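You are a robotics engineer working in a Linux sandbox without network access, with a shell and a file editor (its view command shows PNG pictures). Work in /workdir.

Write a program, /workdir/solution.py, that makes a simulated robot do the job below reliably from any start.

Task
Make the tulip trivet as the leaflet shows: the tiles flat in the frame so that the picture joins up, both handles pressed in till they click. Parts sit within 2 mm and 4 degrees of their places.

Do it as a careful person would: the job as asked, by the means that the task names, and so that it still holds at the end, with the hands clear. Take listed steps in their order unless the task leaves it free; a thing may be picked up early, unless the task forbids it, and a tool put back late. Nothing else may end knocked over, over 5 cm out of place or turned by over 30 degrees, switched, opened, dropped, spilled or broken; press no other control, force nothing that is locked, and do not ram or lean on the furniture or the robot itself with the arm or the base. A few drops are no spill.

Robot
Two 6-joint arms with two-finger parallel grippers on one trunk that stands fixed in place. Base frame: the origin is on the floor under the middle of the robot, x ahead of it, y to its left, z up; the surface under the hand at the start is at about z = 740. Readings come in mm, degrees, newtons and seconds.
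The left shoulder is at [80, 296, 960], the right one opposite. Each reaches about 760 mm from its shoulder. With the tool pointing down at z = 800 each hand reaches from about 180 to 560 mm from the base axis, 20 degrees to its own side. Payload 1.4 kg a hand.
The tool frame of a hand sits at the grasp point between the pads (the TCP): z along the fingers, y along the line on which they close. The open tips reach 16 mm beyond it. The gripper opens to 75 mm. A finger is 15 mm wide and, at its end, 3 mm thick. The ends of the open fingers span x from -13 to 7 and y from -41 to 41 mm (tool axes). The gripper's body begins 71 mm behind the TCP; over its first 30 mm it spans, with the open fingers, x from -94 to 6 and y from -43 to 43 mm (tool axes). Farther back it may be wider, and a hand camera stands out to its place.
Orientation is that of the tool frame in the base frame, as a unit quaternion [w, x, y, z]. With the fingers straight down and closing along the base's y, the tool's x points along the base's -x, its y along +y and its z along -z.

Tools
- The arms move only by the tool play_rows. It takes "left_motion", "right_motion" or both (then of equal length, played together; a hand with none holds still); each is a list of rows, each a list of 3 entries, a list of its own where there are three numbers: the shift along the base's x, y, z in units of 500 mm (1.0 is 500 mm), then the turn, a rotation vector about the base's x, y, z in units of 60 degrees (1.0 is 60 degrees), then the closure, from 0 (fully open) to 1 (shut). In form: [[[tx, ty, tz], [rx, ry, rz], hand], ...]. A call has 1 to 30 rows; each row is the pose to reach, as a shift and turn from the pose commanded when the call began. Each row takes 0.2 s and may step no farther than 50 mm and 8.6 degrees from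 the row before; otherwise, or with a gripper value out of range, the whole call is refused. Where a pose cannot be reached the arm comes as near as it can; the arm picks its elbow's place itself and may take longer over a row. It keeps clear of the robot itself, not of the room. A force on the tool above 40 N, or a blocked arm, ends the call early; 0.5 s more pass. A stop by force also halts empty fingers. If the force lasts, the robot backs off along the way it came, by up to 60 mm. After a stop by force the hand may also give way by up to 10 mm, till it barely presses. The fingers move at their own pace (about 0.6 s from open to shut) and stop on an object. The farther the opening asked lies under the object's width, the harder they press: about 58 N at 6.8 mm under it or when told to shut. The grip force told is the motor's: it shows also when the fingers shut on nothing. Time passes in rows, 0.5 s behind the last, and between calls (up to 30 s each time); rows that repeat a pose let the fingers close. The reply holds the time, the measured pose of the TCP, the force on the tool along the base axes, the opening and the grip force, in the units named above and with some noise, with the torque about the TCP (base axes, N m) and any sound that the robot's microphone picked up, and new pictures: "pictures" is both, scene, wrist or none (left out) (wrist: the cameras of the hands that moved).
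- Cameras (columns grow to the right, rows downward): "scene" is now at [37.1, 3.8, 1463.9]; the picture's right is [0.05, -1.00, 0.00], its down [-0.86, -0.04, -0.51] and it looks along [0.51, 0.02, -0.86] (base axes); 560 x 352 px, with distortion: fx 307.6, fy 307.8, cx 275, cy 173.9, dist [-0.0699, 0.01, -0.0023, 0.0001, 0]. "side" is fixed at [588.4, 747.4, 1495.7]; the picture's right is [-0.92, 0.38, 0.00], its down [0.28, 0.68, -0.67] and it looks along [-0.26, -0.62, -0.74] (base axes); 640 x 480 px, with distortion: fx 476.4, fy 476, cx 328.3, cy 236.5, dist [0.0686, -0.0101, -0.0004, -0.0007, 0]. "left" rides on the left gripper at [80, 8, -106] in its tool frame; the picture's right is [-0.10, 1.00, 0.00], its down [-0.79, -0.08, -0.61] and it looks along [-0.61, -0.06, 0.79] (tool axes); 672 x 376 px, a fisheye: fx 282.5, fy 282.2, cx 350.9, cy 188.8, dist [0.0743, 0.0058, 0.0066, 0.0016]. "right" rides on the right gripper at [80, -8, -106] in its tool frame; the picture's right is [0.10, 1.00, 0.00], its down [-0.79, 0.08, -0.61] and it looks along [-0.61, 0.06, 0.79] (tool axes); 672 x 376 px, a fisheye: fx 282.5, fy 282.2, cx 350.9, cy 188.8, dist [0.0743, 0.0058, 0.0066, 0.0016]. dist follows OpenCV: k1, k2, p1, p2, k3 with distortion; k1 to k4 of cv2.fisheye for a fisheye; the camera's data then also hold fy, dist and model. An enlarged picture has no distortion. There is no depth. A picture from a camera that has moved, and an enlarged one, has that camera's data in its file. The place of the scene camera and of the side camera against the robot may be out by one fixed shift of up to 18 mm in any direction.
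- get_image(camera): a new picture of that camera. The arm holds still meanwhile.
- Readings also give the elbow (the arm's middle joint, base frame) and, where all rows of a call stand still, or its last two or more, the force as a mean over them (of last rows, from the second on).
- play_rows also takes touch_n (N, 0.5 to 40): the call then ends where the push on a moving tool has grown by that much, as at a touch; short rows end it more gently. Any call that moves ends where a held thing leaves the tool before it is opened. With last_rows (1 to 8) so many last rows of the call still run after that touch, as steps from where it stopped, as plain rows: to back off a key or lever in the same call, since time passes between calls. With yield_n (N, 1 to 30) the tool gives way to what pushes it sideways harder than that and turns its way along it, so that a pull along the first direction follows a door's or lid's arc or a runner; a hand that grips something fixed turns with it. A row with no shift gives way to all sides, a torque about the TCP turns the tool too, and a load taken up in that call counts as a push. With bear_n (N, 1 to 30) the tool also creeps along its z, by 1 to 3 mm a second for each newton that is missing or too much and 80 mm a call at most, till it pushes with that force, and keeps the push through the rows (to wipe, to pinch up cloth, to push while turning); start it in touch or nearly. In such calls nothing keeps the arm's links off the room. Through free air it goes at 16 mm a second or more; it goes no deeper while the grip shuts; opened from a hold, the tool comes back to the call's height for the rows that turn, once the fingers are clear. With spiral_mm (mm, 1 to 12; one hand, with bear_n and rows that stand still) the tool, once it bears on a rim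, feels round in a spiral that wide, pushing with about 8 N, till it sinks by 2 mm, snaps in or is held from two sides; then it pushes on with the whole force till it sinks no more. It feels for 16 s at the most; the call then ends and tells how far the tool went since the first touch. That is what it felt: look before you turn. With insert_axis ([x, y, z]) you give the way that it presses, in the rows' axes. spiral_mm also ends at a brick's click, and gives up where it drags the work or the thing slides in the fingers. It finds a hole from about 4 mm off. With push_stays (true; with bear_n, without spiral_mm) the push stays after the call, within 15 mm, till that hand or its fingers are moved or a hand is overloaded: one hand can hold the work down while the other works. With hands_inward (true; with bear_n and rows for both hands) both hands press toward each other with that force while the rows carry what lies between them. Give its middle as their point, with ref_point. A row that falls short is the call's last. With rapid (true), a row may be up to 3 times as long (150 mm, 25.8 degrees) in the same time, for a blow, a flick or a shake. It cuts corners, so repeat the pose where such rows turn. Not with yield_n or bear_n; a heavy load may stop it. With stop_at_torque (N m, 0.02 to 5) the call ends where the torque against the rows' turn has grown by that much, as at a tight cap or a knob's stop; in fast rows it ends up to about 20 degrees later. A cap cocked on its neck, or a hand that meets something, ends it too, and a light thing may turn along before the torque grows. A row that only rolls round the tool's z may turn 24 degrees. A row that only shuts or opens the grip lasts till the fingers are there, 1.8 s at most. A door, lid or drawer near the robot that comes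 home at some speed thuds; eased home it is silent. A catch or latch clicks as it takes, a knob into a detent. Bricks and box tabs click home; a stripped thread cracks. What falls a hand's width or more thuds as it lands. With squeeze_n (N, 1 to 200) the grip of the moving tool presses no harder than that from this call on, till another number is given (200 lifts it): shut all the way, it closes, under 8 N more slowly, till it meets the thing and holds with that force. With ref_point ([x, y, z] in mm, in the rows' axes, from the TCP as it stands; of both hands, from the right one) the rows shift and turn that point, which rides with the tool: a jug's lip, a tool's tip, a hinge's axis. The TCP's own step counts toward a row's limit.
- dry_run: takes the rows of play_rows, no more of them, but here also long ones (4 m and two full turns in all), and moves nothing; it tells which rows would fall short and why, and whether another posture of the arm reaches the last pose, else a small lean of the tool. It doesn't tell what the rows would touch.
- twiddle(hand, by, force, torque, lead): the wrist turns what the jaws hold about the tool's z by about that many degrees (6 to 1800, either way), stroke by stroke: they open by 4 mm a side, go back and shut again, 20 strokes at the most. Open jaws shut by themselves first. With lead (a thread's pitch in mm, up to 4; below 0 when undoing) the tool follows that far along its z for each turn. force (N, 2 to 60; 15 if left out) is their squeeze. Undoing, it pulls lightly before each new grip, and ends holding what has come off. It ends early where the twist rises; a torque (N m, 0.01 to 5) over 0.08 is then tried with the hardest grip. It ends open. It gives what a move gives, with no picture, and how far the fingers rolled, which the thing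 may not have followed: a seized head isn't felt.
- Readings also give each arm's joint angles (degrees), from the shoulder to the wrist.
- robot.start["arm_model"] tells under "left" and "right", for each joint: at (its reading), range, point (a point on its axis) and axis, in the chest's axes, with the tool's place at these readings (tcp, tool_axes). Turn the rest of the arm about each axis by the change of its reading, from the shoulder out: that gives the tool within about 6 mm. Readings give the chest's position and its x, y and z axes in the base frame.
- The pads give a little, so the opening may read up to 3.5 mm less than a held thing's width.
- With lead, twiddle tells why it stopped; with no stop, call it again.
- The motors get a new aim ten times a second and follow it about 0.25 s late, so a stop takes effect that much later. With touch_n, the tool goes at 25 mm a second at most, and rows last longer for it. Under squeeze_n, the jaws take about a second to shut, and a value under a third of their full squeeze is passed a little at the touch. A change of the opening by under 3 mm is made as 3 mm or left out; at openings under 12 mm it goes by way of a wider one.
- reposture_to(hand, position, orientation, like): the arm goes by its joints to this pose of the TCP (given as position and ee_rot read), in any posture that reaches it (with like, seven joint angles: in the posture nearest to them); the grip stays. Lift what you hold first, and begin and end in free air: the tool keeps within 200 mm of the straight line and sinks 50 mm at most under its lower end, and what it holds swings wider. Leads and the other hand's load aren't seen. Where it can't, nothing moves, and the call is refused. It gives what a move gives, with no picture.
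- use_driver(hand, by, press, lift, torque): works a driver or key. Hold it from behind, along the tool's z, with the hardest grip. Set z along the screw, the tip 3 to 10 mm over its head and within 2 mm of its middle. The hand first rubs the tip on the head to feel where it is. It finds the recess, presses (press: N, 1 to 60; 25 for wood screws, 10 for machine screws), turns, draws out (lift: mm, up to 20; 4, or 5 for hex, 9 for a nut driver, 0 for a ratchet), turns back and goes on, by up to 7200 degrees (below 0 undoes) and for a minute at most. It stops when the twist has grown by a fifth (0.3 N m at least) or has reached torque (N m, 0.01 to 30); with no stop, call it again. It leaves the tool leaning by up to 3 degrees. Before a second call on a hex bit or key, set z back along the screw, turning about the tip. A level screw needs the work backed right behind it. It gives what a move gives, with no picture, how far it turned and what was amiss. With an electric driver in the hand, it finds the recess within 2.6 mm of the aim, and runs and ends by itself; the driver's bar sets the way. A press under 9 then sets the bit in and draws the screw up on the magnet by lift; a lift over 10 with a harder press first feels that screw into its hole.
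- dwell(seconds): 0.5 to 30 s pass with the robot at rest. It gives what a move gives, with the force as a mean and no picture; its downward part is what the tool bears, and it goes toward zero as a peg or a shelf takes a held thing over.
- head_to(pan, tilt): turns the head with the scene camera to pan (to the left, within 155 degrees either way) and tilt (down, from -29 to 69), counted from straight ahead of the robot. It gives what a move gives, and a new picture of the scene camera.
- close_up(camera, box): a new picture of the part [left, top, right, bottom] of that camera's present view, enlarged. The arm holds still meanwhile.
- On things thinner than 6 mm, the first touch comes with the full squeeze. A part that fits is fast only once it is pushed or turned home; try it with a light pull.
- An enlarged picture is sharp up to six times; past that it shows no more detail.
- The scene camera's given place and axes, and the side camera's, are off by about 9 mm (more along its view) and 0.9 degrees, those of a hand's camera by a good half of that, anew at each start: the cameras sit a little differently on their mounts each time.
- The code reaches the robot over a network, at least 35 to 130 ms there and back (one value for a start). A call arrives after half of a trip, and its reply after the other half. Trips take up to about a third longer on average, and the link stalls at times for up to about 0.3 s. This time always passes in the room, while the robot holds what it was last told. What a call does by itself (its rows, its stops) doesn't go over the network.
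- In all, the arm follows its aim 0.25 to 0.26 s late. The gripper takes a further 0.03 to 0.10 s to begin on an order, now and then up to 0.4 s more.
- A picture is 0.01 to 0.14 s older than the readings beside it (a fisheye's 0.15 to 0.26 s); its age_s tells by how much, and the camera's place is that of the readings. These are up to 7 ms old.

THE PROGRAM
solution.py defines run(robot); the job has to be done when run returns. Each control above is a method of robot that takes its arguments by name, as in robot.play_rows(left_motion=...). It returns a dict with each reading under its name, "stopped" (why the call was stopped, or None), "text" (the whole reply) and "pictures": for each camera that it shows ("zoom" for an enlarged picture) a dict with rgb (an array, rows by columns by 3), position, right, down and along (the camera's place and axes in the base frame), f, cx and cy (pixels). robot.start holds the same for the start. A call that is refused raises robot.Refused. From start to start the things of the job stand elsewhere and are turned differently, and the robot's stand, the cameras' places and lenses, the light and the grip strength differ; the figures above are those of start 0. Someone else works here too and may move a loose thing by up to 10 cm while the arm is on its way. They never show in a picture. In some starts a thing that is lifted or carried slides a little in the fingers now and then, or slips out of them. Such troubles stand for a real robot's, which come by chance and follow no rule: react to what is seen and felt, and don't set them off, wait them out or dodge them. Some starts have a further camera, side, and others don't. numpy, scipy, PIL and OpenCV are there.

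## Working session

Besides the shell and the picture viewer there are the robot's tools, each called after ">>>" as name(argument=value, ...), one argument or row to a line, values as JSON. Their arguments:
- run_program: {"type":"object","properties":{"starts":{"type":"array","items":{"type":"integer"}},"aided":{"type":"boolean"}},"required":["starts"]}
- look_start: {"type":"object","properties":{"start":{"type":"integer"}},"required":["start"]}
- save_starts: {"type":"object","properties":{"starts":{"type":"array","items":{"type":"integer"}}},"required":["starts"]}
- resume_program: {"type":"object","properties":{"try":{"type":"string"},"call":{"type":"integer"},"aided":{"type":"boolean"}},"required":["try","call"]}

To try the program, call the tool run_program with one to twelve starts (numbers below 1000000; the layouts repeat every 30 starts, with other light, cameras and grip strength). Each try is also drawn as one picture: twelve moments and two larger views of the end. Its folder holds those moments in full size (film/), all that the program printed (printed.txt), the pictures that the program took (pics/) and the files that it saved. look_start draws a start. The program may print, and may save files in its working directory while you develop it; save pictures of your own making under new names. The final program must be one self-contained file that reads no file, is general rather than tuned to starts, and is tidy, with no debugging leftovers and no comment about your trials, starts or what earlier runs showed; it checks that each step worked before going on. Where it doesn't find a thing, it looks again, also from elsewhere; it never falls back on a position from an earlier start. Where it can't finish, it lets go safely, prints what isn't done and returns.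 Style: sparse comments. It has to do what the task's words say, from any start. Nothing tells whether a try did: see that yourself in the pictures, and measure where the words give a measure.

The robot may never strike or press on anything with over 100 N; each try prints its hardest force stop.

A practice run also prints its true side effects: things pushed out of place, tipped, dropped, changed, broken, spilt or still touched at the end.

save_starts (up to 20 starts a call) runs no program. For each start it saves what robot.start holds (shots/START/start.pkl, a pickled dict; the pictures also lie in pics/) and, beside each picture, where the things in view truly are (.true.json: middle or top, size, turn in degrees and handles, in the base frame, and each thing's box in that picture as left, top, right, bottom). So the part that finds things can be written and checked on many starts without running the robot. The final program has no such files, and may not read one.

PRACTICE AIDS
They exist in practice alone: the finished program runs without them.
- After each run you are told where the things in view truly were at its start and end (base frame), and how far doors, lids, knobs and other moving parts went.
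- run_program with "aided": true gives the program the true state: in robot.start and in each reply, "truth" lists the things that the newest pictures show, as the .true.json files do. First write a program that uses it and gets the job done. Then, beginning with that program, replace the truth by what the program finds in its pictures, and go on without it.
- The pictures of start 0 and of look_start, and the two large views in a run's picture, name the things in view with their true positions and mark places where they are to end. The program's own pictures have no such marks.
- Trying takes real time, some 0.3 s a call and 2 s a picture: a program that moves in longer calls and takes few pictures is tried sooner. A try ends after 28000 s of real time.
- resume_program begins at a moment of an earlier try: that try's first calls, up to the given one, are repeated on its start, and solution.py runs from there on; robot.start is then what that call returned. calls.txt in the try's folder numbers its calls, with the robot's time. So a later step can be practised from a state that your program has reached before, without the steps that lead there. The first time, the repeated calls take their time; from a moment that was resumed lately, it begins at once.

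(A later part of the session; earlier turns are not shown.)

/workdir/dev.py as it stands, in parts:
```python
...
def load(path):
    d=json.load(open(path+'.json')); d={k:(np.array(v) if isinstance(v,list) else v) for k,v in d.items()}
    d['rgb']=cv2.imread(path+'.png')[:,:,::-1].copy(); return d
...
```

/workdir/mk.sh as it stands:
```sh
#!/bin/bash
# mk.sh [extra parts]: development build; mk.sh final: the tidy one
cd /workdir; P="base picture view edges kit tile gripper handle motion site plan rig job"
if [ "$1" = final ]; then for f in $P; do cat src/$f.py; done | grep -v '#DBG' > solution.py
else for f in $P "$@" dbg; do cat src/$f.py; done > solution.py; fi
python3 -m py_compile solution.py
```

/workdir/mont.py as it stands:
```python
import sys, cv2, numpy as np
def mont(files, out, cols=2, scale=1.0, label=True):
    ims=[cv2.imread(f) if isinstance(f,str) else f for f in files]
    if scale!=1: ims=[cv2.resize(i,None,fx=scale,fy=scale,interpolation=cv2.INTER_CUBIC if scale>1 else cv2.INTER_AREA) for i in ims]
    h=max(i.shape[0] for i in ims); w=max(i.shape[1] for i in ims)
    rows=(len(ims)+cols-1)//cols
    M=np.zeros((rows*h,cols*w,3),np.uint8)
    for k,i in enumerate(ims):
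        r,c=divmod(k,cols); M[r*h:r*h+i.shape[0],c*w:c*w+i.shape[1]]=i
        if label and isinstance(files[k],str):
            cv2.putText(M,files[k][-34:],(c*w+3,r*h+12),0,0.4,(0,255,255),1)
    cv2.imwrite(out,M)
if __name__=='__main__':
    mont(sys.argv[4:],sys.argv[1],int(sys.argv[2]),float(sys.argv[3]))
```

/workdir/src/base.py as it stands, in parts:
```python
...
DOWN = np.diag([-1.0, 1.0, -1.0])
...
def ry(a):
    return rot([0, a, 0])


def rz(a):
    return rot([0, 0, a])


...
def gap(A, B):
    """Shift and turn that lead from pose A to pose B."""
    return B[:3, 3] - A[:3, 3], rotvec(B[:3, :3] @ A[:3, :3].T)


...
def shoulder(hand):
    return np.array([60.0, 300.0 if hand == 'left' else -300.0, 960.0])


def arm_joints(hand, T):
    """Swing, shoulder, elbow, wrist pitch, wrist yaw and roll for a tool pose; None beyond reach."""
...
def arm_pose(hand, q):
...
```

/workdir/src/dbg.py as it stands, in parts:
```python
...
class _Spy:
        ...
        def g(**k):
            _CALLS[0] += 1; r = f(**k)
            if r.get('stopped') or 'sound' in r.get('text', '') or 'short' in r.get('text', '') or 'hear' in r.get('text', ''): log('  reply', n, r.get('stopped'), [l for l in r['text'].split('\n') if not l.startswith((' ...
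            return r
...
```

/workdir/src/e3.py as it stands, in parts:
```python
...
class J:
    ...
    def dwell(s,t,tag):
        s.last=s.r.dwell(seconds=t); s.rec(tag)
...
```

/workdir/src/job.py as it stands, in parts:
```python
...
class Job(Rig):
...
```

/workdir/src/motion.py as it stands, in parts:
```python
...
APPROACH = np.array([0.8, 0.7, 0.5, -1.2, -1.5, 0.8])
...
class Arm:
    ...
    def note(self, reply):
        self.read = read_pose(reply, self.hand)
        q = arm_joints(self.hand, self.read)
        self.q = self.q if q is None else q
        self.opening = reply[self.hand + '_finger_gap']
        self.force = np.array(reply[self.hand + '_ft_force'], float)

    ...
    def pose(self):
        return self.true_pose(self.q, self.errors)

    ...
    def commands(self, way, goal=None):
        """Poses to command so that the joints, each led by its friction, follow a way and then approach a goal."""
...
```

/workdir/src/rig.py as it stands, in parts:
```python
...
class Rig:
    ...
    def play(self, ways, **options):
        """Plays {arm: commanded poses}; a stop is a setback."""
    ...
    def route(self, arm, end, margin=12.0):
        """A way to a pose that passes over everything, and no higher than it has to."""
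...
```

```bash
cd /workdir && python3 - <<'E'
import pickle,numpy as np
np.set_printoptions(precision=1,suppress=True,linewidth=170)
O=pickle.load(open('runs/015_start1/out.pkl','rb'))
L=[o for o in O if o['h']=='left']; R=[o for o in O if o['h']=='right']
for a,b in zip(L,R):
    print(a['tag'].ljust(5),'  |  '.join('%s %s %s'%(o['raw'][1:4],(o['c'][1:4]-o['raw'][1:4]),o['p'][[0,2]]) for o in (a,b)))
E
```

```text
start [58.1 53.  45.8] [ 1.5  0.3 -0.4] [604.6 829.7]  |  [42.6 81.9 32.9] [ 1.2  0.4 -0.6] [543.2 826.9]
hold  [58.1 53.1 45.8] [ 1.5  0.2 -0.4] [604.5 829.6]  |  [42.6 81.9 32.9] [ 1.2  0.4 -0.6] [543.4 826.8]
hold  [58.1 53.1 45.8] [ 1.5  0.2 -0.4] [604.4 829.5]  |  [42.6 81.9 32.9] [ 1.2  0.4 -0.6] [543.3 826.7]
hold  [58.1 53.1 45.8] [ 1.5  0.2 -0.4] [604.4 829.3]  |  [42.6 81.9 32.9] [ 1.2  0.4 -0.6] [543.2 826.5]
J3    [58.2 53.3 45.5] [ 1.4  0.2 -0.1] [603.8 827.1]  |  [42.6 82.  32.8] [ 1.2  0.5 -0.5] [543.4 826.5]
J3    [58.2 53.8 45.2] [ 1.4 -0.2  0.2] [602.9 824.8]  |  [42.8 81.9 32.8] [ 1.   0.7 -0.5] [543.  824.6]
J3    [58.1 54.  45.1] [ 1.5 -0.3  0.3] [602.4 824.6]  |  [42.9 81.9 32.8] [ 0.9  0.8 -0.5] [542.8 824.3]
J3    [58.2 53.9 45.2] [ 1.4 -0.1  0.2] [602.6 824.5]  |  [42.8 82.  32.8] [ 1.   0.8 -0.5] [542.7 824.3]
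J3    [58.2 53.9 45.2] [1.4 0.  0.2] [602.6 824.4]  |  [42.8 82.4 32.8] [ 1.   0.5 -0.5] [540.4 822.4]
J3    [58.2 54.1 45.1] [ 1.4 -0.   0.3] [601.6 823. ]  |  [42.8 82.7 32.8] [ 1.   0.4 -0.5] [538.7 821.1]
J3    [58.3 54.  45.2] [1.3 0.2 0.2] [601.8 822.9]  |  [42.8 82.7 32.8] [ 1.   0.5 -0.5] [538.3 820.7]
J3    [58.4 54.  45.2] [1.2 0.3 0.2] [601.6 822.4]  |  [42.8 82.8 32.8] [ 1.   0.5 -0.5] [538.2 820.6]
J3    [58.4 54.1 45.2] [1.2 0.3 0.2] [601.2 822. ]  |  [42.8 83.2 32.7] [ 1.   0.2 -0.4] [536.2 818.7]
J3    [58.4 54.  45.3] [1.2 0.5 0.1] [601.2 821.6]  |  [42.9 83.1 32.8] [ 0.9  0.4 -0.5] [536.1 818.5]
J3    [58.5 54.8 45.3] [ 1.1 -0.1  0.1] [597.  816.7]  |  [42.9 83.2 32.8] [ 0.9  0.5 -0.5] [536.  818.5]
J3    [58.5 54.8 45.3] [ 1.1 -0.   0.1] [597.  816.6]  |  [42.9 83.2 32.8] [ 0.9  0.6 -0.5] [535.9 818.3]
J3    [58.4 55.1 45.2] [ 1.2 -0.2  0.2] [596.3 816.4]  |  [42.9 83.4 32.8] [ 0.9  0.5 -0.5] [534.5 817. ]
J3    [58.4 55.1 45.2] [ 1.2 -0.1  0.2] [596.4 816.4]  |  [42.9 83.5 32.7] [ 0.9  0.5 -0.4] [534.4 816.9]
J3    [58.6 54.9 45.4] [1.  0.2 0. ] [596.5 816. ]  |  [42.9 83.5 32.7] [ 0.9  0.6 -0.4] [534.3 816.8]
J3    [58.6 55.4 45.4] [ 1.  -0.1  0. ] [593.7 812.4]  |  [42.9 83.9 32.7] [ 0.9  0.4 -0.4] [532.3 814.9]
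again [58.3 54.2 45.8] [ 1.3 -0.9 -0.4] [598.6 821. ]  |  [42.9 81.4 33.4] [ 0.9  0.9 -1.1] [543.6 826.4]
J2    [58.4 53.9 45.9] [ 1.3 -0.6 -0.5] [599.  821.1]  |  [42.9 81.4 33.3] [ 1.   0.9 -1. ] [544.2 826.5]
J2    [58.5 53.9 45.6] [ 1.3 -0.6 -0.2] [600.5 821.2]  |  [42.9 81.5 33.1] [ 1.1  0.8 -0.8] [543.9 825.7]
J2    [58.6 53.7 45.3] [ 1.4 -0.4  0.1] [602.1 821.9]  |  [43.  81.7 33. ] [ 1.2  0.6 -0.7] [543.6 824.8]
J2    [58.6 54.1 45.1] [ 1.5 -0.8  0.3] [601.  819.5]  |  [43.2 81.7 33. ] [ 1.1  0.6 -0.7] [543.1 823.1]
J2    [58.7 53.9 45.1] [ 1.5 -0.6  0.3] [601.3 819.6]  |  [43.2 81.7 33. ] [ 1.2  0.6 -0.7] [543.  822.9]
J2    [58.8 53.8 45.2] [ 1.5 -0.5  0.2] [601.7 819.6]  |  [43.3 81.7 33. ] [ 1.2  0.6 -0.7] [542.8 822. ]
J2    [58.9 54.  45. ] [ 1.5 -0.7  0.4] [601.4 817.8]  |  [43.5 81.7 33. ] [ 1.1  0.6 -0.7] [542.1 819.9]
J2    [58.8 54.4 44.8] [ 1.8 -1.1  0.6] [600.3 816.9]  |  [43.7 81.7 33. ] [ 1.1  0.6 -0.7] [541.7 818.4]
J2    [59.2 54.5 44.8] [ 1.5 -1.2  0.6] [598.8 812.3]  |  [43.7 81.8 33. ] [ 1.2  0.5 -0.7] [541.6 818.3]
J2    [59.2 54.5 44.8] [ 1.6 -1.2  0.6] [598.9 812.2]  |  [43.7 81.8 32.9] [ 1.3  0.5 -0.6] [541.6 818.1]
J2    [59.3 54.2 44.9] [ 1.6 -0.9  0.5] [599.3 812.5]  |  [43.9 81.8 32.9] [ 1.2  0.5 -0.6] [540.7 816.4]
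J2    [59.4 54.5 44.8] [ 1.6 -1.2  0.6] [598.5 810.5]  |  [43.9 81.8 32.9] [ 1.3  0.5 -0.6] [540.6 816.2]
J2    [59.6 54.5 44.8] [ 1.6 -1.2  0.6] [597.5 808.8]  |  [44.  81.8 32.9] [ 1.4  0.5 -0.6] [540.4 815.4]
J2    [59.8 54.4 44.9] [ 1.5 -1.1  0.5] [597.3 807.5]  |  [44.6 81.8 32.9] [ 0.9  0.5 -0.6] [538.8 811.1]
J2    [59.9 54.2 45. ] [ 1.5 -0.9  0.4] [597.5 807. ]  |  [44.6 81.8 32.9] [ 1.   0.5 -0.6] [538.7 811. ]
J2    [60.  54.1 45. ] [ 1.5 -0.8  0.4] [597.7 807. ]  |  [44.6 81.8 32.9] [ 1.1  0.5 -0.6] [538.7 810.9]
again [58.2 52.9 46.3] [ 1.4  0.4 -0.9] [602.8 828.5]  |  [42.6 81.7 33. ] [ 1.2  0.6 -0.7] [544.3 827.7]
J4    [58.6 53.1 46.1] [ 1.   0.2 -0.8] [601.4 823.8]  |  [42.6 81.7 33. ] [ 1.2  0.6 -0.8] [544.2 827.4]
J4    [58.8 52.7 45.8] [ 0.8  0.6 -0.6] [604.1 824.4]  |  [42.7 81.7 33. ] [ 1.1  0.6 -0.9] [544. 827.]
J4    [58.8 52.9 45.5] [ 0.8  0.4 -0.4] [604.5 824.3]  |  [42.9 81.7 33. ] [ 0.9  0.6 -1.1] [543.3 825.1]
J4    [58.7 53.  45.4] [ 0.9  0.3 -0.5] [604.3 824.1]  |  [43.  81.7 33. ] [ 0.8  0.6 -1.2] [543.2 824.6]
J4    [58.8 53.1 45.3] [ 0.8  0.2 -0.5] [603.8 823. ]  |  [43.  81.7 32.6] [ 0.8  0.6 -0.9] [544.4 824. ]
J4    [58.9 52.8 45.3] [ 0.7  0.5 -0.6] [605.7 823.5]  |  [43.1 81.7 32.5] [ 0.7  0.6 -0.9] [544.9 824. ]
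J4    [58.9 52.8 45.3] [ 0.7  0.5 -0.7] [605.7 823.4]  |  [43.1 81.7 32.5] [ 0.7  0.6 -1. ] [544.9 824. ]
J4    [58.9 52.9 45.2] [ 0.7  0.4 -0.7] [605.4 823.3]  |  [43.1 81.7 32.5] [ 0.7  0.6 -1.2] [544.9 823.9]
J4    [58.9 52.9 45.2] [ 0.7  0.4 -0.9] [605.5 823.3]  |  [43.1 81.7 32. ] [ 0.7  0.6 -0.8] [546.9 824.4]
J4    [58.9 52.9 45.2] [ 0.7  0.4 -1. ] [605.5 823.2]  |  [43.1 81.7 32. ] [ 0.7  0.6 -0.9] [546.9 824.3]
J4    [58.9 52.9 45.2] [ 0.7  0.4 -1.1] [605.6 823.2]  |  [43.1 81.7 32. ] [ 0.7  0.6 -1. ] [546.9 824.3]
J4    [59.  52.6 44.6] [ 0.6  0.7 -0.6] [608.8 824.2]  |  [43.1 81.7 32. ] [ 0.7  0.6 -1.1] [546.9 824.2]
J4    [59.  52.7 44.4] [ 0.6  0.6 -0.5] [609.3 824.3]  |  [43.1 81.8 31.6] [ 0.7  0.5 -0.9] [548.3 824.1]
J4    [58.9 52.9 44.3] [ 0.7  0.4 -0.6] [609.  824.1]  |  [43.1 81.8 31.5] [ 0.7  0.5 -0.9] [548.7 824.1]
J4    [58.9 52.9 44.3] [ 0.7  0.4 -0.7] [609.  824.1]  |  [43.1 81.8 31.5] [ 0.7  0.5 -1. ] [548.6 824. ]
J4    [59.  52.7 44.2] [ 0.6  0.6 -0.7] [610.2 824.2]  |  [43.1 81.8 31.5] [ 0.7  0.5 -1.1] [548.7 823.9]
again [58.  52.9 45.9] [ 1.6  0.4 -0.5] [604.9 831. ]  |  [42.9 81.3 33.3] [ 0.9  1.  -1. ] [544.3 826.8]
all   [58.1 52.9 45.7] [ 1.6  0.6 -0.4] [605.  829.6]  |  [43.1 81.3 33.2] [ 0.8  1.2 -1. ] [544.5 825. ]
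all   [58.3 52.8 45.7] [ 1.5  0.8 -0.5] [605.4 828.7]  |  [43.2 81.6 32.9] [ 0.8  1.  -0.8] [543.9 823.7]
all   [58.7 53.7 45.3] [ 1.3  0.  -0.2] [602.3 820.9]  |  [43.2 82.  32.5] [ 1.   0.7 -0.6] [543.3 822.3]
all   [58.7 53.7 45.3] [ 1.4  0.1 -0.4] [602.2 820.5]  |  [43.5 82.  32.4] [ 0.8  0.8 -0.6] [542.8 819.7]
all   [58.8 53.6 45.3] [ 1.4  0.3 -0.5] [602.4 820.3]  |  [43.6 82.  32.4] [ 0.8  0.9 -0.7] [542.  818.4]
all   [59.  53.6 45. ] [ 1.3  0.5 -0.3] [603.1 819. ]  |  [43.6 82.1 32.2] [ 0.9  1.  -0.6] [542.3 818. ]
all   [59.1 53.9 44.8] [ 1.3  0.3 -0.2] [602.6 816.8]  |  [43.6 82.4 32. ] [ 1.   0.8 -0.5] [540.9 816.3]
all   [59.2 53.8 44.8] [ 1.4  0.5 -0.3] [602.5 815.9]  |  [43.9 82.4 32. ] [ 0.9  0.9 -0.7] [540.3 814.1]
all   [59.5 53.9 44.7] [ 1.2  0.5 -0.4] [601.3 812.6]  |  [43.9 82.5 32. ] [ 1.   0.9 -0.8] [540.1 813.6]
all   [59.7 53.7 44.8] [ 1.1  0.8 -0.6] [602.  812.5]  |  [43.9 82.8 31.8] [ 1.1  0.7 -0.7] [539.2 812.3]
all   [59.8 54.4 44.3] [ 1.1  0.3 -0.2] [600.1 808.3]  |  [43.9 83.4 31.3] [ 1.2  0.3 -0.3] [537.3 809.7]
all   [59.8 54.4 44.2] [ 1.2  0.4 -0.2] [600.6 808.1]  |  [44.  83.4 31.2] [ 1.2  0.4 -0.3] [537.5 809.6]
all   [59.7 55.  43.8] [ 1.5 -0.1  0.1] [599.7 806.3]  |  [44.6 83.4 31.3] [ 0.8  0.5 -0.6] [536.  804.5]
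all   [59.9 54.9 43.7] [1.4 0.1 0. ] [599.7 804.8]  |  [44.6 83.4 31.3] [ 0.9  0.6 -0.7] [535.6 804.4]
all   [59.9 55.3 43.4] [ 1.5 -0.2  0.2] [599.8 803.2]  |  [44.7 83.4 31.3] [ 0.9  0.7 -0.8] [535.1 803.7]
all   [60.2 55.6 43.2] [ 1.3 -0.3  0.3] [598.3 798.9]  |  [44.7 83.4 31.2] [ 1.   0.9 -0.8] [534.9 803.4]
again [58.6 53.2 45.6] [ 1.   0.1 -0.2] [603.  824.3]  |  [42.6 81.9 33.1] [ 1.2  0.4 -0.8] [542.6 826.7]
```

```bash
cd /workdir && cat > src/e9.py <<'E'


def run(robot):
    J=Job(robot); out=[]
    for a in J.arms: a.base=pose(None,[-478,0,-753])
    sg=np.sign(APPROACH)
    def raw(a):
        j=J.reply[a.hand+'_joint angles']; return np.array([j[0],j[1],j[3],j[4],j[5],j[6]])
    G={a:a.base@pose(rz(-s*25)@ry(-24)@DOWN,shoulder(a.hand)*[1,1,0]+rz(-s*8)@[r,0,830]) for a,s,r in zip(J.arms,(1,-1),(550,550))}
    J.play({a:a.commands(J.route(a,G[a]),G[a]) for a in J.arms})
    def rec(tag):
        J.reply=robot.dwell(seconds=1.0)
        for a in J.arms: a.note(J.reply); out.append(dict(tag=tag,h=a.hand,c=arm_joints(a.hand,a.command),q=a.q,raw=raw(a),p=a.read[:3,3],F=a.force,M=J.reply[a.hand+'_wrist_torque']))
    rec('start'); rec('start')
    for tag,d,n in (('hold',0,1),('hold4',0,4),('roll',[0,0,0,0,0,.02],1),('rollB',[0,0,0,0,0,.5],1),('J2',[0,.12,0,0,0,0],1),('J2x4',[0,.12,0,0,0,0],4),('J1',[.12,0,0,0,0,0],1)):
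        for k in range(6):
            J.play({a:[arm_pose(a.hand,arm_joints(a.hand,a.command)+np.array(d)*t/n) for t in range(1,n+1)] if tag[:4]!='hold' else [a.command]*n for a in J.arms}); rec(tag)
    pickle.dump(out,open('out.pkl','wb'))
E
./mk.sh e9; cat > t_lead.py <<'E'
exec(open('dev.py').read())
np.set_printoptions(precision=1,suppress=True,linewidth=200)
O=pickle.load(open(glob.glob(f'runs/{sys.argv[1]}_*/out.pkl')[0],'rb'))
def tau(o):
    T=arm_pose(o['h'],o['q']); Jm=np.array([np.concatenate([(g:=gap(T,arm_pose(o['h'],o['q']+d)))[0]/1000/np.radians(.01),g[1]/.01]) for d in np.eye(6)*.01])
    return -Jm@np.concatenate([o['F'],o['M']])
L=[o for o in O if o['h']=='left']; R=[o for o in O if o['h']=='right']
for a,b in zip(L,R):
    print(a['tag'].ljust(5),' | '.join('%s %s %s'%(o['raw'][1:4],(o['c'][1:4]-o['raw'][1:4]),np.array2string(tau(o)[1:4],precision=2)) for o in (a,b)))
E
```

```text
(no output)
```

>>> run_program(
  starts=[1],
  aided=true,
)

```text
start 1: the program ran to its end; ended at 115 s after 87 calls; force stops 0; side effects: none; picture: runs/016_start1/film.png
truly, at the start (base frame, mm): yellow tulip tile middle [590.0, -303.0, 754.0], turned -80.0 degrees; red tulip tile middle [365.0, 158.0, 754.0], turned 113.0 degrees; purple tulip tile middle [526.0, 313.0, 758.0], turned 54.0 degrees; two-leaf tile middle [416.0, -215.0, 758.0], turned -49.0 degrees; stem tile middle [523.0, -230.0, 758.0], turned 180.0 degrees; one-leaf tile middle [542.0, 194.0, 758.0], turned 125.0 degrees; brass handle middle [431.0, 333.0, 759.0], turned 43.0 degrees; brass handle middle [576.0, -380.0, 754.0], turned -7.0 degrees; trivet frame middle [478.0, -20.0, 760.0], turned -90.0 degrees; kit board middle [478.0, -20.0, 752.0],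 turned -90.0 degrees
truly, at the end (base frame, mm): yellow tulip tile middle [590.0, -303.0, 754.0], turned -80.0 degrees; red tulip tile middle [365.0, 158.0, 754.0], turned 113.0 degrees; purple tulip tile middle [526.0, 313.0, 758.0], turned 54.0 degrees; two-leaf tile middle [416.0, -215.0, 758.0], turned -49.0 degrees; stem tile middle [523.0, -230.0, 758.0], turned 180.0 degrees; one-leaf tile middle [542.0, 194.0, 758.0], turned 125.0 degrees; brass handle middle [431.0, 333.0, 759.0], turned 43.0 degrees; brass handle middle [576.0, -380.0, 754.0], turned -7.0 degrees; leaflet middle [730.0, -26.0, 873.0], turned -93.0 degrees; trivet frame middle [478.0, -20.0, 760.0], turned -90.0 degrees; kit board middle [478.0, -20.0, 752.0], turned -90.0 degrees
End: calls 87 real 56 cpu 1
```

```bash
cd /workdir && python3 t_lead.py 016
```

```text
start [58.1 53.2 45.6] [ 1.5  0.1 -0.2] [1.32 0.79 0.16] | [58.3 52.8 46. ] [ 1.3  0.5 -0.6] [ 0.75  0.07 -0.38]
start [58.1 53.2 45.6] [ 1.5  0.1 -0.2] [0.86 0.73 0.33] | [58.3 52.8 46. ] [ 1.3  0.5 -0.6] [ 0.89  0.23 -0.25]
hold  [58.1 53.3 45.6] [ 1.5  0.  -0.2] [1.56 1.19 0.46] | [58.3 52.8 46. ] [ 1.3  0.5 -0.6] [ 0.98  0.38 -0.11]
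hold  [58.2 53.3 45.6] [ 1.4  0.  -0.2] [1.31 0.97 0.35] | [58.3 52.9 46. ] [ 1.3  0.4 -0.6] [ 1.08  0.35 -0.21]
hold  [58.2 53.3 45.6] [ 1.4  0.  -0.2] [0.51 0.37 0.13] | [58.4 52.8 46. ] [ 1.2  0.5 -0.6] [ 0.04 -0.53 -0.64]
hold  [58.2 53.4 45.6] [ 1.4 -0.1 -0.2] [1.   0.6  0.12] | [58.4 52.9 46. ] [ 1.2  0.4 -0.6] [ 0.04 -0.36 -0.45]
hold  [58.2 53.4 45.6] [ 1.4 -0.1 -0.2] [0.77 0.54 0.17] | [58.4 52.9 46. ] [ 1.2  0.4 -0.6] [ 0.19 -0.29 -0.45]
hold  [58.2 53.4 45.6] [ 1.4 -0.1 -0.2] [0.66 0.54 0.24] | [58.4 52.9 46. ] [ 1.2  0.4 -0.6] [ 0.14 -0.35 -0.51]
hold4 [58.3 53.5 45.5] [ 1.3 -0.2 -0.1] [0.76 0.47 0.12] | [58.5 52.9 46. ] [ 1.1  0.4 -0.6] [ 0.14 -0.6  -0.78]
hold4 [58.3 53.5 45.5] [ 1.3 -0.2 -0.1] [0.76 0.44 0.06] | [58.5 52.9 46. ] [ 1.1  0.4 -0.6] [ 0.45 -0.27 -0.58]
hold4 [58.3 53.5 45.5] [ 1.3 -0.2 -0.1] [ 0.91  0.37 -0.11] | [58.5 52.9 46. ] [ 1.1  0.4 -0.6] [-0.12 -0.49 -0.49]
hold4 [58.3 53.6 45.5] [ 1.3 -0.3 -0.1] [ 0.65  0.32 -0.03] | [58.6 52.9 46. ] [ 1.   0.4 -0.6] [-0.06 -0.54 -0.61]
hold4 [58.4 53.6 45.5] [ 1.2 -0.3 -0.1] [ 0.42  0.21 -0.02] | [58.6 52.9 46. ] [ 1.   0.4 -0.6] [ 1.05  0.08 -0.51]
hold4 [58.4 53.6 45.5] [ 1.2 -0.3 -0.1] [ 0.97  0.49 -0.01] | [58.6 52.9 46. ] [ 1.   0.4 -0.6] [ 0.34 -0.36 -0.62]
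roll  [58.4 53.7 45.5] [ 1.2 -0.4 -0.1] [ 0.17 -0.19 -0.31] | [58.6 52.9 46. ] [ 1.   0.4 -0.6] [-0.22 -0.85 -0.88]
roll  [58.4 53.7 45.5] [ 1.2 -0.4 -0.1] [ 0.24 -0.22 -0.41] | [58.6 53.  46. ] [ 1.   0.3 -0.6] [ 0.07 -0.5  -0.64]
roll  [58.4 53.7 45.5] [ 1.2 -0.4 -0.1] [-0.03 -0.25 -0.28] | [58.7 53.  46. ] [ 0.9  0.3 -0.6] [ 0.44 -0.15 -0.43]
roll  [58.4 53.8 45.4] [ 1.2 -0.5  0. ] [-0.92 -1.69 -1.42] | [58.7 53.  46. ] [ 0.9  0.3 -0.6] [ 0.03 -0.51 -0.62]
roll  [58.4 53.8 45.4] [ 1.2 -0.5  0. ] [ 0.07 -0.74 -0.89] | [58.7 53.  46. ] [ 0.9  0.3 -0.6] [ 0.03 -0.45 -0.54]
roll  [58.4 53.8 45.4] [ 1.2 -0.5  0. ] [-0.13 -0.92 -0.99] | [58.7 53.  46. ] [ 0.9  0.3 -0.6] [ 0.41 -0.14 -0.43]
rollB [58.5 53.7 45.5] [ 1.1 -0.4 -0.1] [-0.16 -0.2  -0.16] | [58.7 53.1 45.9] [ 0.9  0.2 -0.5] [0.98 1.13 0.72]
rollB [58.5 53.7 45.4] [ 1.1 -0.4  0. ] [ 0.57 -0.28 -0.64] | [58.8 53.  46. ] [ 0.8  0.3 -0.6] [-0.09 -0.58 -0.63]
rollB [58.5 53.7 45.5] [ 1.1 -0.4 -0.1] [ 0.56  0.16 -0.13] | [58.8 53.1 45.9] [ 0.8  0.2 -0.5] [ 0.75  0.32 -0.06]
rollB [58.5 53.8 45.4] [ 1.1 -0.5  0. ] [-0.08 -1.1  -1.2 ] | [58.8 53.1 45.9] [ 0.8  0.2 -0.5] [ 0.13 -0.24 -0.36]
rollB [58.5 53.8 45.4] [ 1.1 -0.5  0. ] [-0.52 -1.33 -1.24] | [58.8 53.1 45.9] [ 0.8  0.2 -0.5] [ 0.37 -0.12 -0.36]
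rollB [58.5 53.8 45.4] [ 1.1 -0.5  0. ] [-0.65 -1.75 -1.61] | [58.8 53.1 45.9] [ 0.8  0.2 -0.5] [ 0.71  0.14 -0.27]
J2    [58.5 53.8 45.4] [ 1.2 -0.5  0. ] [-0.42 -1.46 -1.42] | [58.8 53.1 45.9] [ 0.9  0.2 -0.5] [ 0.52  0.13 -0.16]
J2    [58.6 53.6 45.4] [ 1.2 -0.3  0. ] [ 0.63  0.26 -0.07] | [58.8 53.2 45.9] [ 1.   0.1 -0.5] [ 0.54  0.27 -0.03]
J2    [58.8 53.9 45. ] [ 1.2 -0.6  0.4] [1.09 1.28 0.82] | [59. 53. 46.] [ 1.   0.3 -0.6] [-0.34 -1.45 -1.49]
J2    [58.8 54.1 45.1] [ 1.3 -0.8  0.3] [-1.67 -3.07 -2.56] | [59.  53.1 45.9] [ 1.1  0.2 -0.5] [ 0.27 -0.43 -0.64]
J2    [58.9 53.9 45.2] [ 1.3 -0.6  0.2] [-0.28 -1.14 -1.14] | [59.  53.1 45.9] [ 1.2  0.2 -0.5] [-0.45 -1.08 -1.  ]
J2    [59.  53.9 45.2] [ 1.3 -0.6  0.2] [-0.13 -1.03 -1.12] | [58.9 53.2 45.9] [ 1.4  0.1 -0.5] [1.12 1.03 0.52]
J2x4  [59.1 53.7 45.3] [ 1.3 -0.4  0.1] [1.14 0.58 0.02] | [59.  53.3 45.8] [ 1.4  0.  -0.4] [ 1.09  0.47 -0.11]
J2x4  [59.  54.2 44.8] [ 1.6 -0.9  0.6] [-0.96 -2.19 -1.94] | [59.6 53.3 45.6] [ 1.   0.  -0.2] [-0.97 -2.17 -1.94]
J2x4  [59.1 54.1 44.9] [ 1.6 -0.8  0.5] [-0.57 -1.58 -1.46] | [59.6 53.3 45.6] [ 1.1  0.  -0.2] [-0.45 -1.54 -1.49]
J2x4  [59.2 54.1 44.9] [ 1.6 -0.8  0.5] [-0.33 -1.3  -1.32] | [59.6 53.3 45.6] [ 1.2  0.  -0.2] [-0.64 -1.54 -1.39]
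J2x4  [59.2 54.  44.9] [ 1.7 -0.7  0.5] [ 0.47 -0.19 -0.5 ] | [59.6 53.4 45.5] [ 1.3 -0.1 -0.1] [ 0.46  0.04 -0.25]
J2x4  [59.3 54.1 44.9] [ 1.7 -0.8  0.5] [-0.15 -1.1  -1.19] | [59.6 53.5 45.5] [ 1.4 -0.2 -0.1] [ 0.73  0.34 -0.05]
J1    [59.4 54.1 44.8] [ 1.6 -0.8  0.6] [-0.36 -1.27 -1.24] | [59.6 53.6 45.5] [ 1.4 -0.3 -0.1] [1.12 0.88 0.35]
J1    [59.7 54.2 44.8] [ 1.3 -0.9  0.6] [-0.88 -1.99 -1.79] | [59.6 53.6 45.4] [ 1.4 -0.3  0. ] [1.27 0.99 0.4 ]
J1    [59.7 54.1 44.8] [ 1.3 -0.8  0.6] [-0.79 -1.9  -1.72] | [59.7 53.6 45.4] [ 1.3 -0.3  0. ] [ 0.75  0.34 -0.08]
J1    [59.7 54.1 44.8] [ 1.3 -0.8  0.6] [-0.21 -1.47 -1.54] | [59.7 53.7 45.4] [ 1.3 -0.4  0. ] [ 0.9   0.42 -0.04]
J1    [59.8 54.2 44.7] [ 1.2 -0.9  0.7] [-1.22 -3.01 -2.73] | [59.8 53.5 45.5] [ 1.2 -0.2 -0.1] [-0.74 -1.47 -1.27]
J1    [59.8 54.1 44.7] [ 1.2 -0.8  0.7] [-1.72 -3.06 -2.51] | [59.7 53.6 45.4] [ 1.3 -0.3  0. ] [ 0.06 -0.41 -0.52]
```

```bash
cd /workdir && ls && ls src && wc -l src/*.py && cat mk.sh && cat src/base.py src/motion.py
```

```text
__pycache__
dev.py
finger.pkl
hT.pkl
kin0.py
mk.sh
mkpic.py
mont.py
parts.pkl
pics
runs
shots
sk.py
solution.py
src
start0
t_col.py
t_dim.py
t_em.py
t_f0.py
t_f1.py
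t_f2.py
t_f3.py
t_fr.py
t_fr2.py
t_geo.py
t_h0.py
t_h1.py
t_h2.py
t_kin.py
t_kp.py
t_lead.py
t_lf.py
t_mv.py
t_pc.py
t_pk.py
t_pl.py
t_rep.py
t_tile.py
t_tmpl.py
t_wr.py
tab.py
tmpl0.pkl
v
wr.pkl
base.py
dbg.py
e1.py
e2.py
e3.py
e4.py
e5.py
e6.py
e7.py
e8.py
e9.py
edges.py
explore_lib.py
gripper.py
handle.py
job.py
kit.py
motion.py
motion_old.py
picture.py
plan.py
rig.py
site.py
tile.py
view.py
x_lib.py
  131 src/base.py
   33 src/dbg.py
   27 src/e1.py
   34 src/e2.py
   38 src/e3.py
   17 src/e4.py
   30 src/e5.py
   16 src/e6.py
   31 src/e7.py
   22 src/e8.py
   18 src/e9.py
   95 src/edges.py
   33 src/explore_lib.py
   77 src/gripper.py
  168 src/handle.py
  151 src/job.py
  121 src/kit.py
  179 src/motion.py
   83 src/motion_old.py
   80 src/picture.py
   85 src/plan.py
  192 src/rig.py
   85 src/site.py
  163 src/tile.py
   75 src/view.py
   37 src/x_lib.py
 2021 total
#!/bin/bash
# mk.sh [extra parts]: development build; mk.sh final: the tidy one
cd /workdir; P="base picture view edges kit tile gripper handle motion site plan rig job"
if [ "$1" = final ]; then for f in $P; do cat src/$f.py; done | grep -v '#DBG' > solution.py
else for f in $P "$@" dbg; do cat src/$f.py; done > solution.py; fi
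python3 -m py_compile solution.py
import base64
from collections import namedtuple

import numpy as np
import cv2
from scipy.spatial.transform import Rotation
from scipy.optimize import least_squares

HANDS = ('left', 'right')
UP = np.array([0.0, 0.0, 1.0])
DOWN = np.diag([-1.0, 1.0, -1.0])


class Setback(Exception):
    """A step did not go as planned; the job looks round again and goes on from there."""


# ---------------------------------------------------------------- geometry

def unit(v):
    v = np.asarray(v, float)
    return v / np.linalg.norm(v, axis=-1, keepdims=True)


def rot(vec):
    """Rotation matrix of a rotation vector in degrees."""
    return cv2.Rodrigues(np.radians(np.asarray(vec, float)))[0]


def rotvec(R):
    return np.degrees(Rotation.from_matrix(R[:3, :3]).as_rotvec())


def rx(a):
    return rot([a, 0, 0])


def ry(a):
    return rot([0, a, 0])


def rz(a):
    return rot([0, 0, a])


def pose(R=None, p=(0, 0, 0)):
    T = np.eye(4)
    if R is not None:
        T[:3, :3] = R
    T[:3, 3] = p
    return T


def inv(T):
    return pose(T[:3, :3].T, -T[:3, :3].T @ T[:3, 3])


def apply(T, pts):
    return np.asarray(pts, float) @ T[:3, :3].T + T[:3, 3]


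def shifted(T, d):
    return pose(T[:3, :3], T[:3, 3] + np.asarray(d, float))


def nudged(T, x):
    """T shifted by x[:3] and turned by x[3:] about its own origin, in outer axes."""
    return pose(rot(x[3:6]) @ T[:3, :3], T[:3, 3] + x[:3])


def gap(A, B):
    """Shift and turn that lead from pose A to pose B."""
    return B[:3, 3] - A[:3, 3], rotvec(B[:3, :3] @ A[:3, :3].T)


def wrap(a):
    return (a + 180.0) % 360.0 - 180.0


def yaw_of(T):
    return np.degrees(np.arctan2(T[1, 0] - T[0, 1], T[0, 0] + T[1, 1]))


def tilt_of(T):
    return np.degrees(np.arccos(np.clip(T[2, 2], -1, 1)))


# ---------------------------------------------------------------- kinematics

UPPER_ARM, FOREARM, FOREARM_BEND = 264.0, np.hypot(245.0, 60.0), np.degrees(np.arctan2(60.0, 245.0))
WRIST_LINK, WRIST_POINT = 74.0, np.array([-44.0, 0.0, -166.3])
JOINT_LOW = np.array([-90.0, -60.0, 25.0, -78.0, -82.0, -117.0])
JOINT_HIGH = np.array([90.0, 110.0, 142.0, 86.0, 82.0, 117.0])


def shoulder(hand):
    return np.array([60.0, 300.0 if hand == 'left' else -300.0, 960.0])


def arm_joints(hand, T):
    """Swing, shoulder, elbow, wrist pitch, wrist yaw and roll for a tool pose; None beyond reach."""
    w = apply(T, WRIST_POINT) - shoulder(hand)
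    swing = np.degrees(np.arctan2(w[1], w[0]))
    R = rz(-swing) @ T[:3, :3]
    side = np.degrees(np.arcsin(np.clip(R[1, 2], -1, 1)))
    lean = np.arctan2(R[0, 2], -R[2, 2])
    r = np.hypot(w[0], w[1]) - 20.0 - WRIST_LINK * np.sin(lean)
    z = w[2] + WRIST_LINK * np.cos(lean)
    d = np.hypot(r, z)
    if not abs(UPPER_ARM - FOREARM) + 1 < d < UPPER_ARM + FOREARM:
        return None
    inner = np.degrees(np.arccos((UPPER_ARM ** 2 + FOREARM ** 2 - d * d) / (2 * UPPER_ARM * FOREARM)))
    q2 = np.degrees(np.arctan2(r, z) - np.arccos((UPPER_ARM ** 2 + d * d - FOREARM ** 2) / (2 * UPPER_ARM * d)))
    q3 = 180.0 + FOREARM_BEND - inner
    q4 = 180.0 - np.degrees(lean) - q2 - q3
    M = (ry(-np.degrees(lean)) @ rx(side)).T @ R @ DOWN.T
    return np.array([swing, q2, q3, q4, side, np.degrees(np.arctan2(M[1, 0], M[0, 0]))])


def arm_pose(hand, q):
    lean = 180.0 - q[1] - q[2] - q[3]
    a, b, c = np.radians([q[1], q[1] + q[2] - FOREARM_BEND, lean])
    r = 20.0 + UPPER_ARM * np.sin(a) + FOREARM * np.sin(b) + WRIST_LINK * np.sin(c)
    z = UPPER_ARM * np.cos(a) + FOREARM * np.cos(b) - WRIST_LINK * np.cos(c)
    R = rz(q[0]) @ ry(-lean) @ rx(q[4]) @ rz(q[5]) @ DOWN
    return pose(R, shoulder(hand) + rz(q[0]) @ [r, 0.0, z] - R @ WRIST_POINT)


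def read_pose(reply, hand):
    w, x, y, z = reply[hand + '_ee_rot']
    return pose(Rotation.from_quat([x, y, z, w]).as_matrix(), reply[hand + '_position'])


# ---------------------------------------------------------------- one arm

# Every exact move ends with this turn of the joints, about 7 mm straight down, so that friction always acts one way.
APPROACH = np.array([0.8, 0.7, 0.5, -1.2, -1.5, 0.8])
# What is unknown of an arm: six joint offsets, a shift of its base, four joints' sag, and a local shift and turn.
ERROR_START = np.concatenate([np.zeros(9), [1.0, 0.4, 1.1, -0.5], np.zeros(6)])
ERROR_SIZE = np.array([1.2, 0.8, 1.0, 4.0, 2.5, 3.0, 20, 20, 15, 0.6, 0.5, 0.7, 0.6, 0.9, 0.9, 0.9, 0.3, 0.3, 0.3])


def slack(q):
    """How far each joint's command must lead it before it moves, in degrees."""
    reach = UPPER_ARM * np.sin(np.radians(q[1])) + 300.0
    return np.array([0.42, 0.1 + 0.0029 * reach, 0.9, 0.75, 0.7, 0.65])


def eased(length):
    """Shares of a way that is so many full rows long, with a soft start and a slow end."""
    n = 2
    while True:
        k = np.arange(n)
        steps = np.minimum(np.minimum(0.35 * (k + 1), 0.08 * 2.0 ** np.minimum(k[::-1], 9)), 1.0)
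        if steps.sum() >= length:
            return np.cumsum(steps) / steps.sum()
        n += 1


def rows_between(A, B):
    shift, turn = gap(A, B)
    return max(np.linalg.norm(shift) / 36, np.linalg.norm(turn) / 6.5)


def line(A, B, pace=1.0):
    return [nudged(A, s * np.concatenate(gap(A, B))) for s in eased(rows_between(A, B) / pace)]


def paced(start, poses):
    """The poses, with more put in wherever a step is too long for one row."""
    out = []
    for T in poses:
        n = int(rows_between(start, T) / 1.28) + 1
        out += [nudged(start, np.concatenate(gap(start, T)) * k / n) for k in range(1, n + 1)]
        start = T
    return out


class Arm:
    """One arm: its readings, its command, and a model of where its tool truly is."""

    def __init__(self, hand, reply):
        self.hand, self.base = hand, pose(None, [-500, 0, -BOARD_HEIGHT])
        self.closure, self.load, self.hold, self.parked = 0.0, None, None, False
        self.bias = np.zeros(6)
        self.forget()
        self.note(reply)
        self.command, self.seen_at = self.read, self.q
        self.mount = inv(self.read) @ View(reply['pictures'][hand]).given

    def forget(self):
        self.errors, self.doubt = ERROR_START.copy(), np.diag(ERROR_SIZE ** 2)

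    def note(self, reply):
        self.read = read_pose(reply, self.hand)
        q = arm_joints(self.hand, self.read)
        self.q = self.q if q is None else q
        self.opening = reply[self.hand + '_finger_gap']
        self.force = np.array(reply[self.hand + '_ft_force'], float)

    @property
    def pose(self):
        return self.true_pose(self.q, self.errors)

    def likeness(self, q):
        return np.exp(-np.sum(((q - self.seen_at) / [25, 25, 25, 25, 25, 45]) ** 2))

    @staticmethod
    def bend(q, errors):
        sag = np.sin(np.radians([q[1], q[1] + q[2] - FOREARM_BEND, 180 - q[1] - q[2] - q[3], q[4]])) - [0.55, 0.9, 0.3, 0]
        return errors[:6] + np.concatenate([[0], errors[9:13] * sag, [0]])

    def true_pose(self, q, errors):
        T = self.base @ shifted(arm_pose(self.hand, q + self.bend(q, errors)), errors[6:9])
        return nudged(T, self.likeness(q) * errors[13:])

    def rough_aim(self, T):
        q = arm_joints(self.hand, shifted(inv(self.base) @ T, -self.errors[6:9]))
        return None if q is None else q - self.bend(q - self.errors[:6], self.errors)

    def aim(self, T):
        """The joint readings at which the tool truly has this pose."""
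        q = self.rough_aim(T)
        return None if q is None else self.rough_aim(nudged(T, -self.likeness(q) * self.errors[13:]))

    def strain(self, T, spare=4.0):
        """Zero for an easy pose, growing towards the joints' limits, infinite beyond them."""
        q = self.rough_aim(T)
        if q is None:
            return np.inf
        true = q + self.errors[:6]
        room = np.minimum(np.minimum(q, true) - JOINT_LOW, JOINT_HIGH - np.maximum(q, true))
        return np.inf if room.min() < spare else 2 * np.sum(np.maximum(1 - room / 22, 0) ** 2)

    def slopes(self, errors):
        T = self.true_pose(self.q, errors)
        return np.stack([np.concatenate(gap(T, self.true_pose(self.q, errors + d))) / 0.1 for d in 0.1 * np.eye(len(errors))], 1)

    def learn(self, T, stiffness):
        """Kalman update from a sight of the tool's true pose."""
        keep = np.concatenate([np.ones(13), np.full(6, min(self.likeness(self.q), 0.9))])
        before = self.errors * keep
        sure = np.linalg.inv(self.doubt * np.outer(keep, keep) + np.diag((1 - keep ** 2) * ERROR_SIZE ** 2))
        W = np.linalg.inv(3 * np.linalg.inv(stiffness) + np.diag([0.15 ** 2] * 3 + [0.05 ** 2] * 3))
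        self.seen_at, x = self.q, before
        for _ in range(3):
            J = self.slopes(x)
            self.doubt = np.linalg.inv(sure + J.T @ W @ J)
            x = x + self.doubt @ (J.T @ W @ np.concatenate(gap(self.true_pose(self.q, x), T)) + sure @ (before - x))
        self.errors = x

    def before(self, goal):
        """Where the approach to a pose begins."""
        q = self.aim(goal)
        if q is None:
            raise Setback('a pose is out of reach')
        return self.true_pose(q - APPROACH, self.errors)

    def arc(self, A, B, tuck):
        """Poses by share of the way: round the shoulder, drawn in by tuck; by the joints where tuck is None."""
        qa, qb = self.aim(A), self.aim(B)
        if qa is None or qb is None:
            return None
        if tuck is None:
            return lambda s: pose((T := self.true_pose(qa + s * (qb - qa), self.errors))[:3, :3],
                                  [T[0, 3], T[1, 3], max(T[2, 3], A[2, 3] + s * (B[2, 3] - A[2, 3]))])
        pivot = complex(*apply(self.base, shoulder(self.hand))[:2])
        a, b = complex(*A[:2, 3]) - pivot, complex(*B[:2, 3]) - pivot
        spin = qb[0] + qb[5] - qa[0] - qa[5]
        twist = spin + wrap(yaw_of(B @ inv(A)) - spin)
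        rest = rotvec(rz(-twist) @ B[:3, :3] @ A[:3, :3].T)

        def at(s):
            r = abs(a) + s * (abs(b) - abs(a)) - tuck * np.sin(np.pi * s)
            p = pivot + r * np.exp(1j * (np.angle(a) + s * np.angle(b / a)))
            return pose(rz(s * twist) @ rot(s * rest) @ A[:3, :3], [p.real, p.imag, A[2, 3] + s * (B[2, 3] - A[2, 3])])
        return at

    def commands(self, way, goal=None):
        """Poses to command so that the joints, each led by its friction, follow a way and then approach a goal."""
        way = [q for q in map(self.aim, way) if q is not None]
        held_at = arm_joints(self.hand, self.command)
        lead = np.zeros(6) if held_at is None else held_at - self.q
        mark, heading, aims = self.q, np.zeros(6), []
        for k, q in enumerate(way):
            ahead = way[min(k + 1, len(way) - 1)]
            moving = np.abs(ahead - mark) > 0.03
            heading, mark = np.where(moving, np.sign(ahead - mark), heading), np.where(moving, ahead, mark)
            want = np.where(heading != 0, heading * slack(q) + self.bias, lead)
            if k == 0:
                aims.append(self.q + lead + 0.6 * (want - lead))
            lead = want
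            aims.append(q + lead)
        if goal is not None:
            q = self.aim(goal)
            want = np.sign(APPROACH) * slack(q) + self.bias
            aims += [aims[-1]] + [q - APPROACH + lead + s * (want - lead) for s in (0.5, 0.9)]
            aims += [q - (1 - s) * APPROACH + want for s in (0.17, 0.34, 0.51, 0.68, 0.85, 1.0)]
        return [arm_pose(self.hand, q) for q in aims + aims[-1:]]

    def arrived(self, goal):
        """Learns from what an approach fell short by; a large miss means that the command was not as thought."""
        miss = self.aim(goal) - self.q
        if np.abs(miss).max() < 1.2:
            self.bias = np.clip(self.bias + 0.7 * miss, -1.2, 1.2)
        else:
            self.command = arm_pose(self.hand, self.q + np.sign(APPROACH) * slack(self.q) + self.bias)

    def rows(self, poses):
        return [[list(d / 500), list(w / 60), self.closure] for d, w in (gap(self.command, T) for T in poses)]
```

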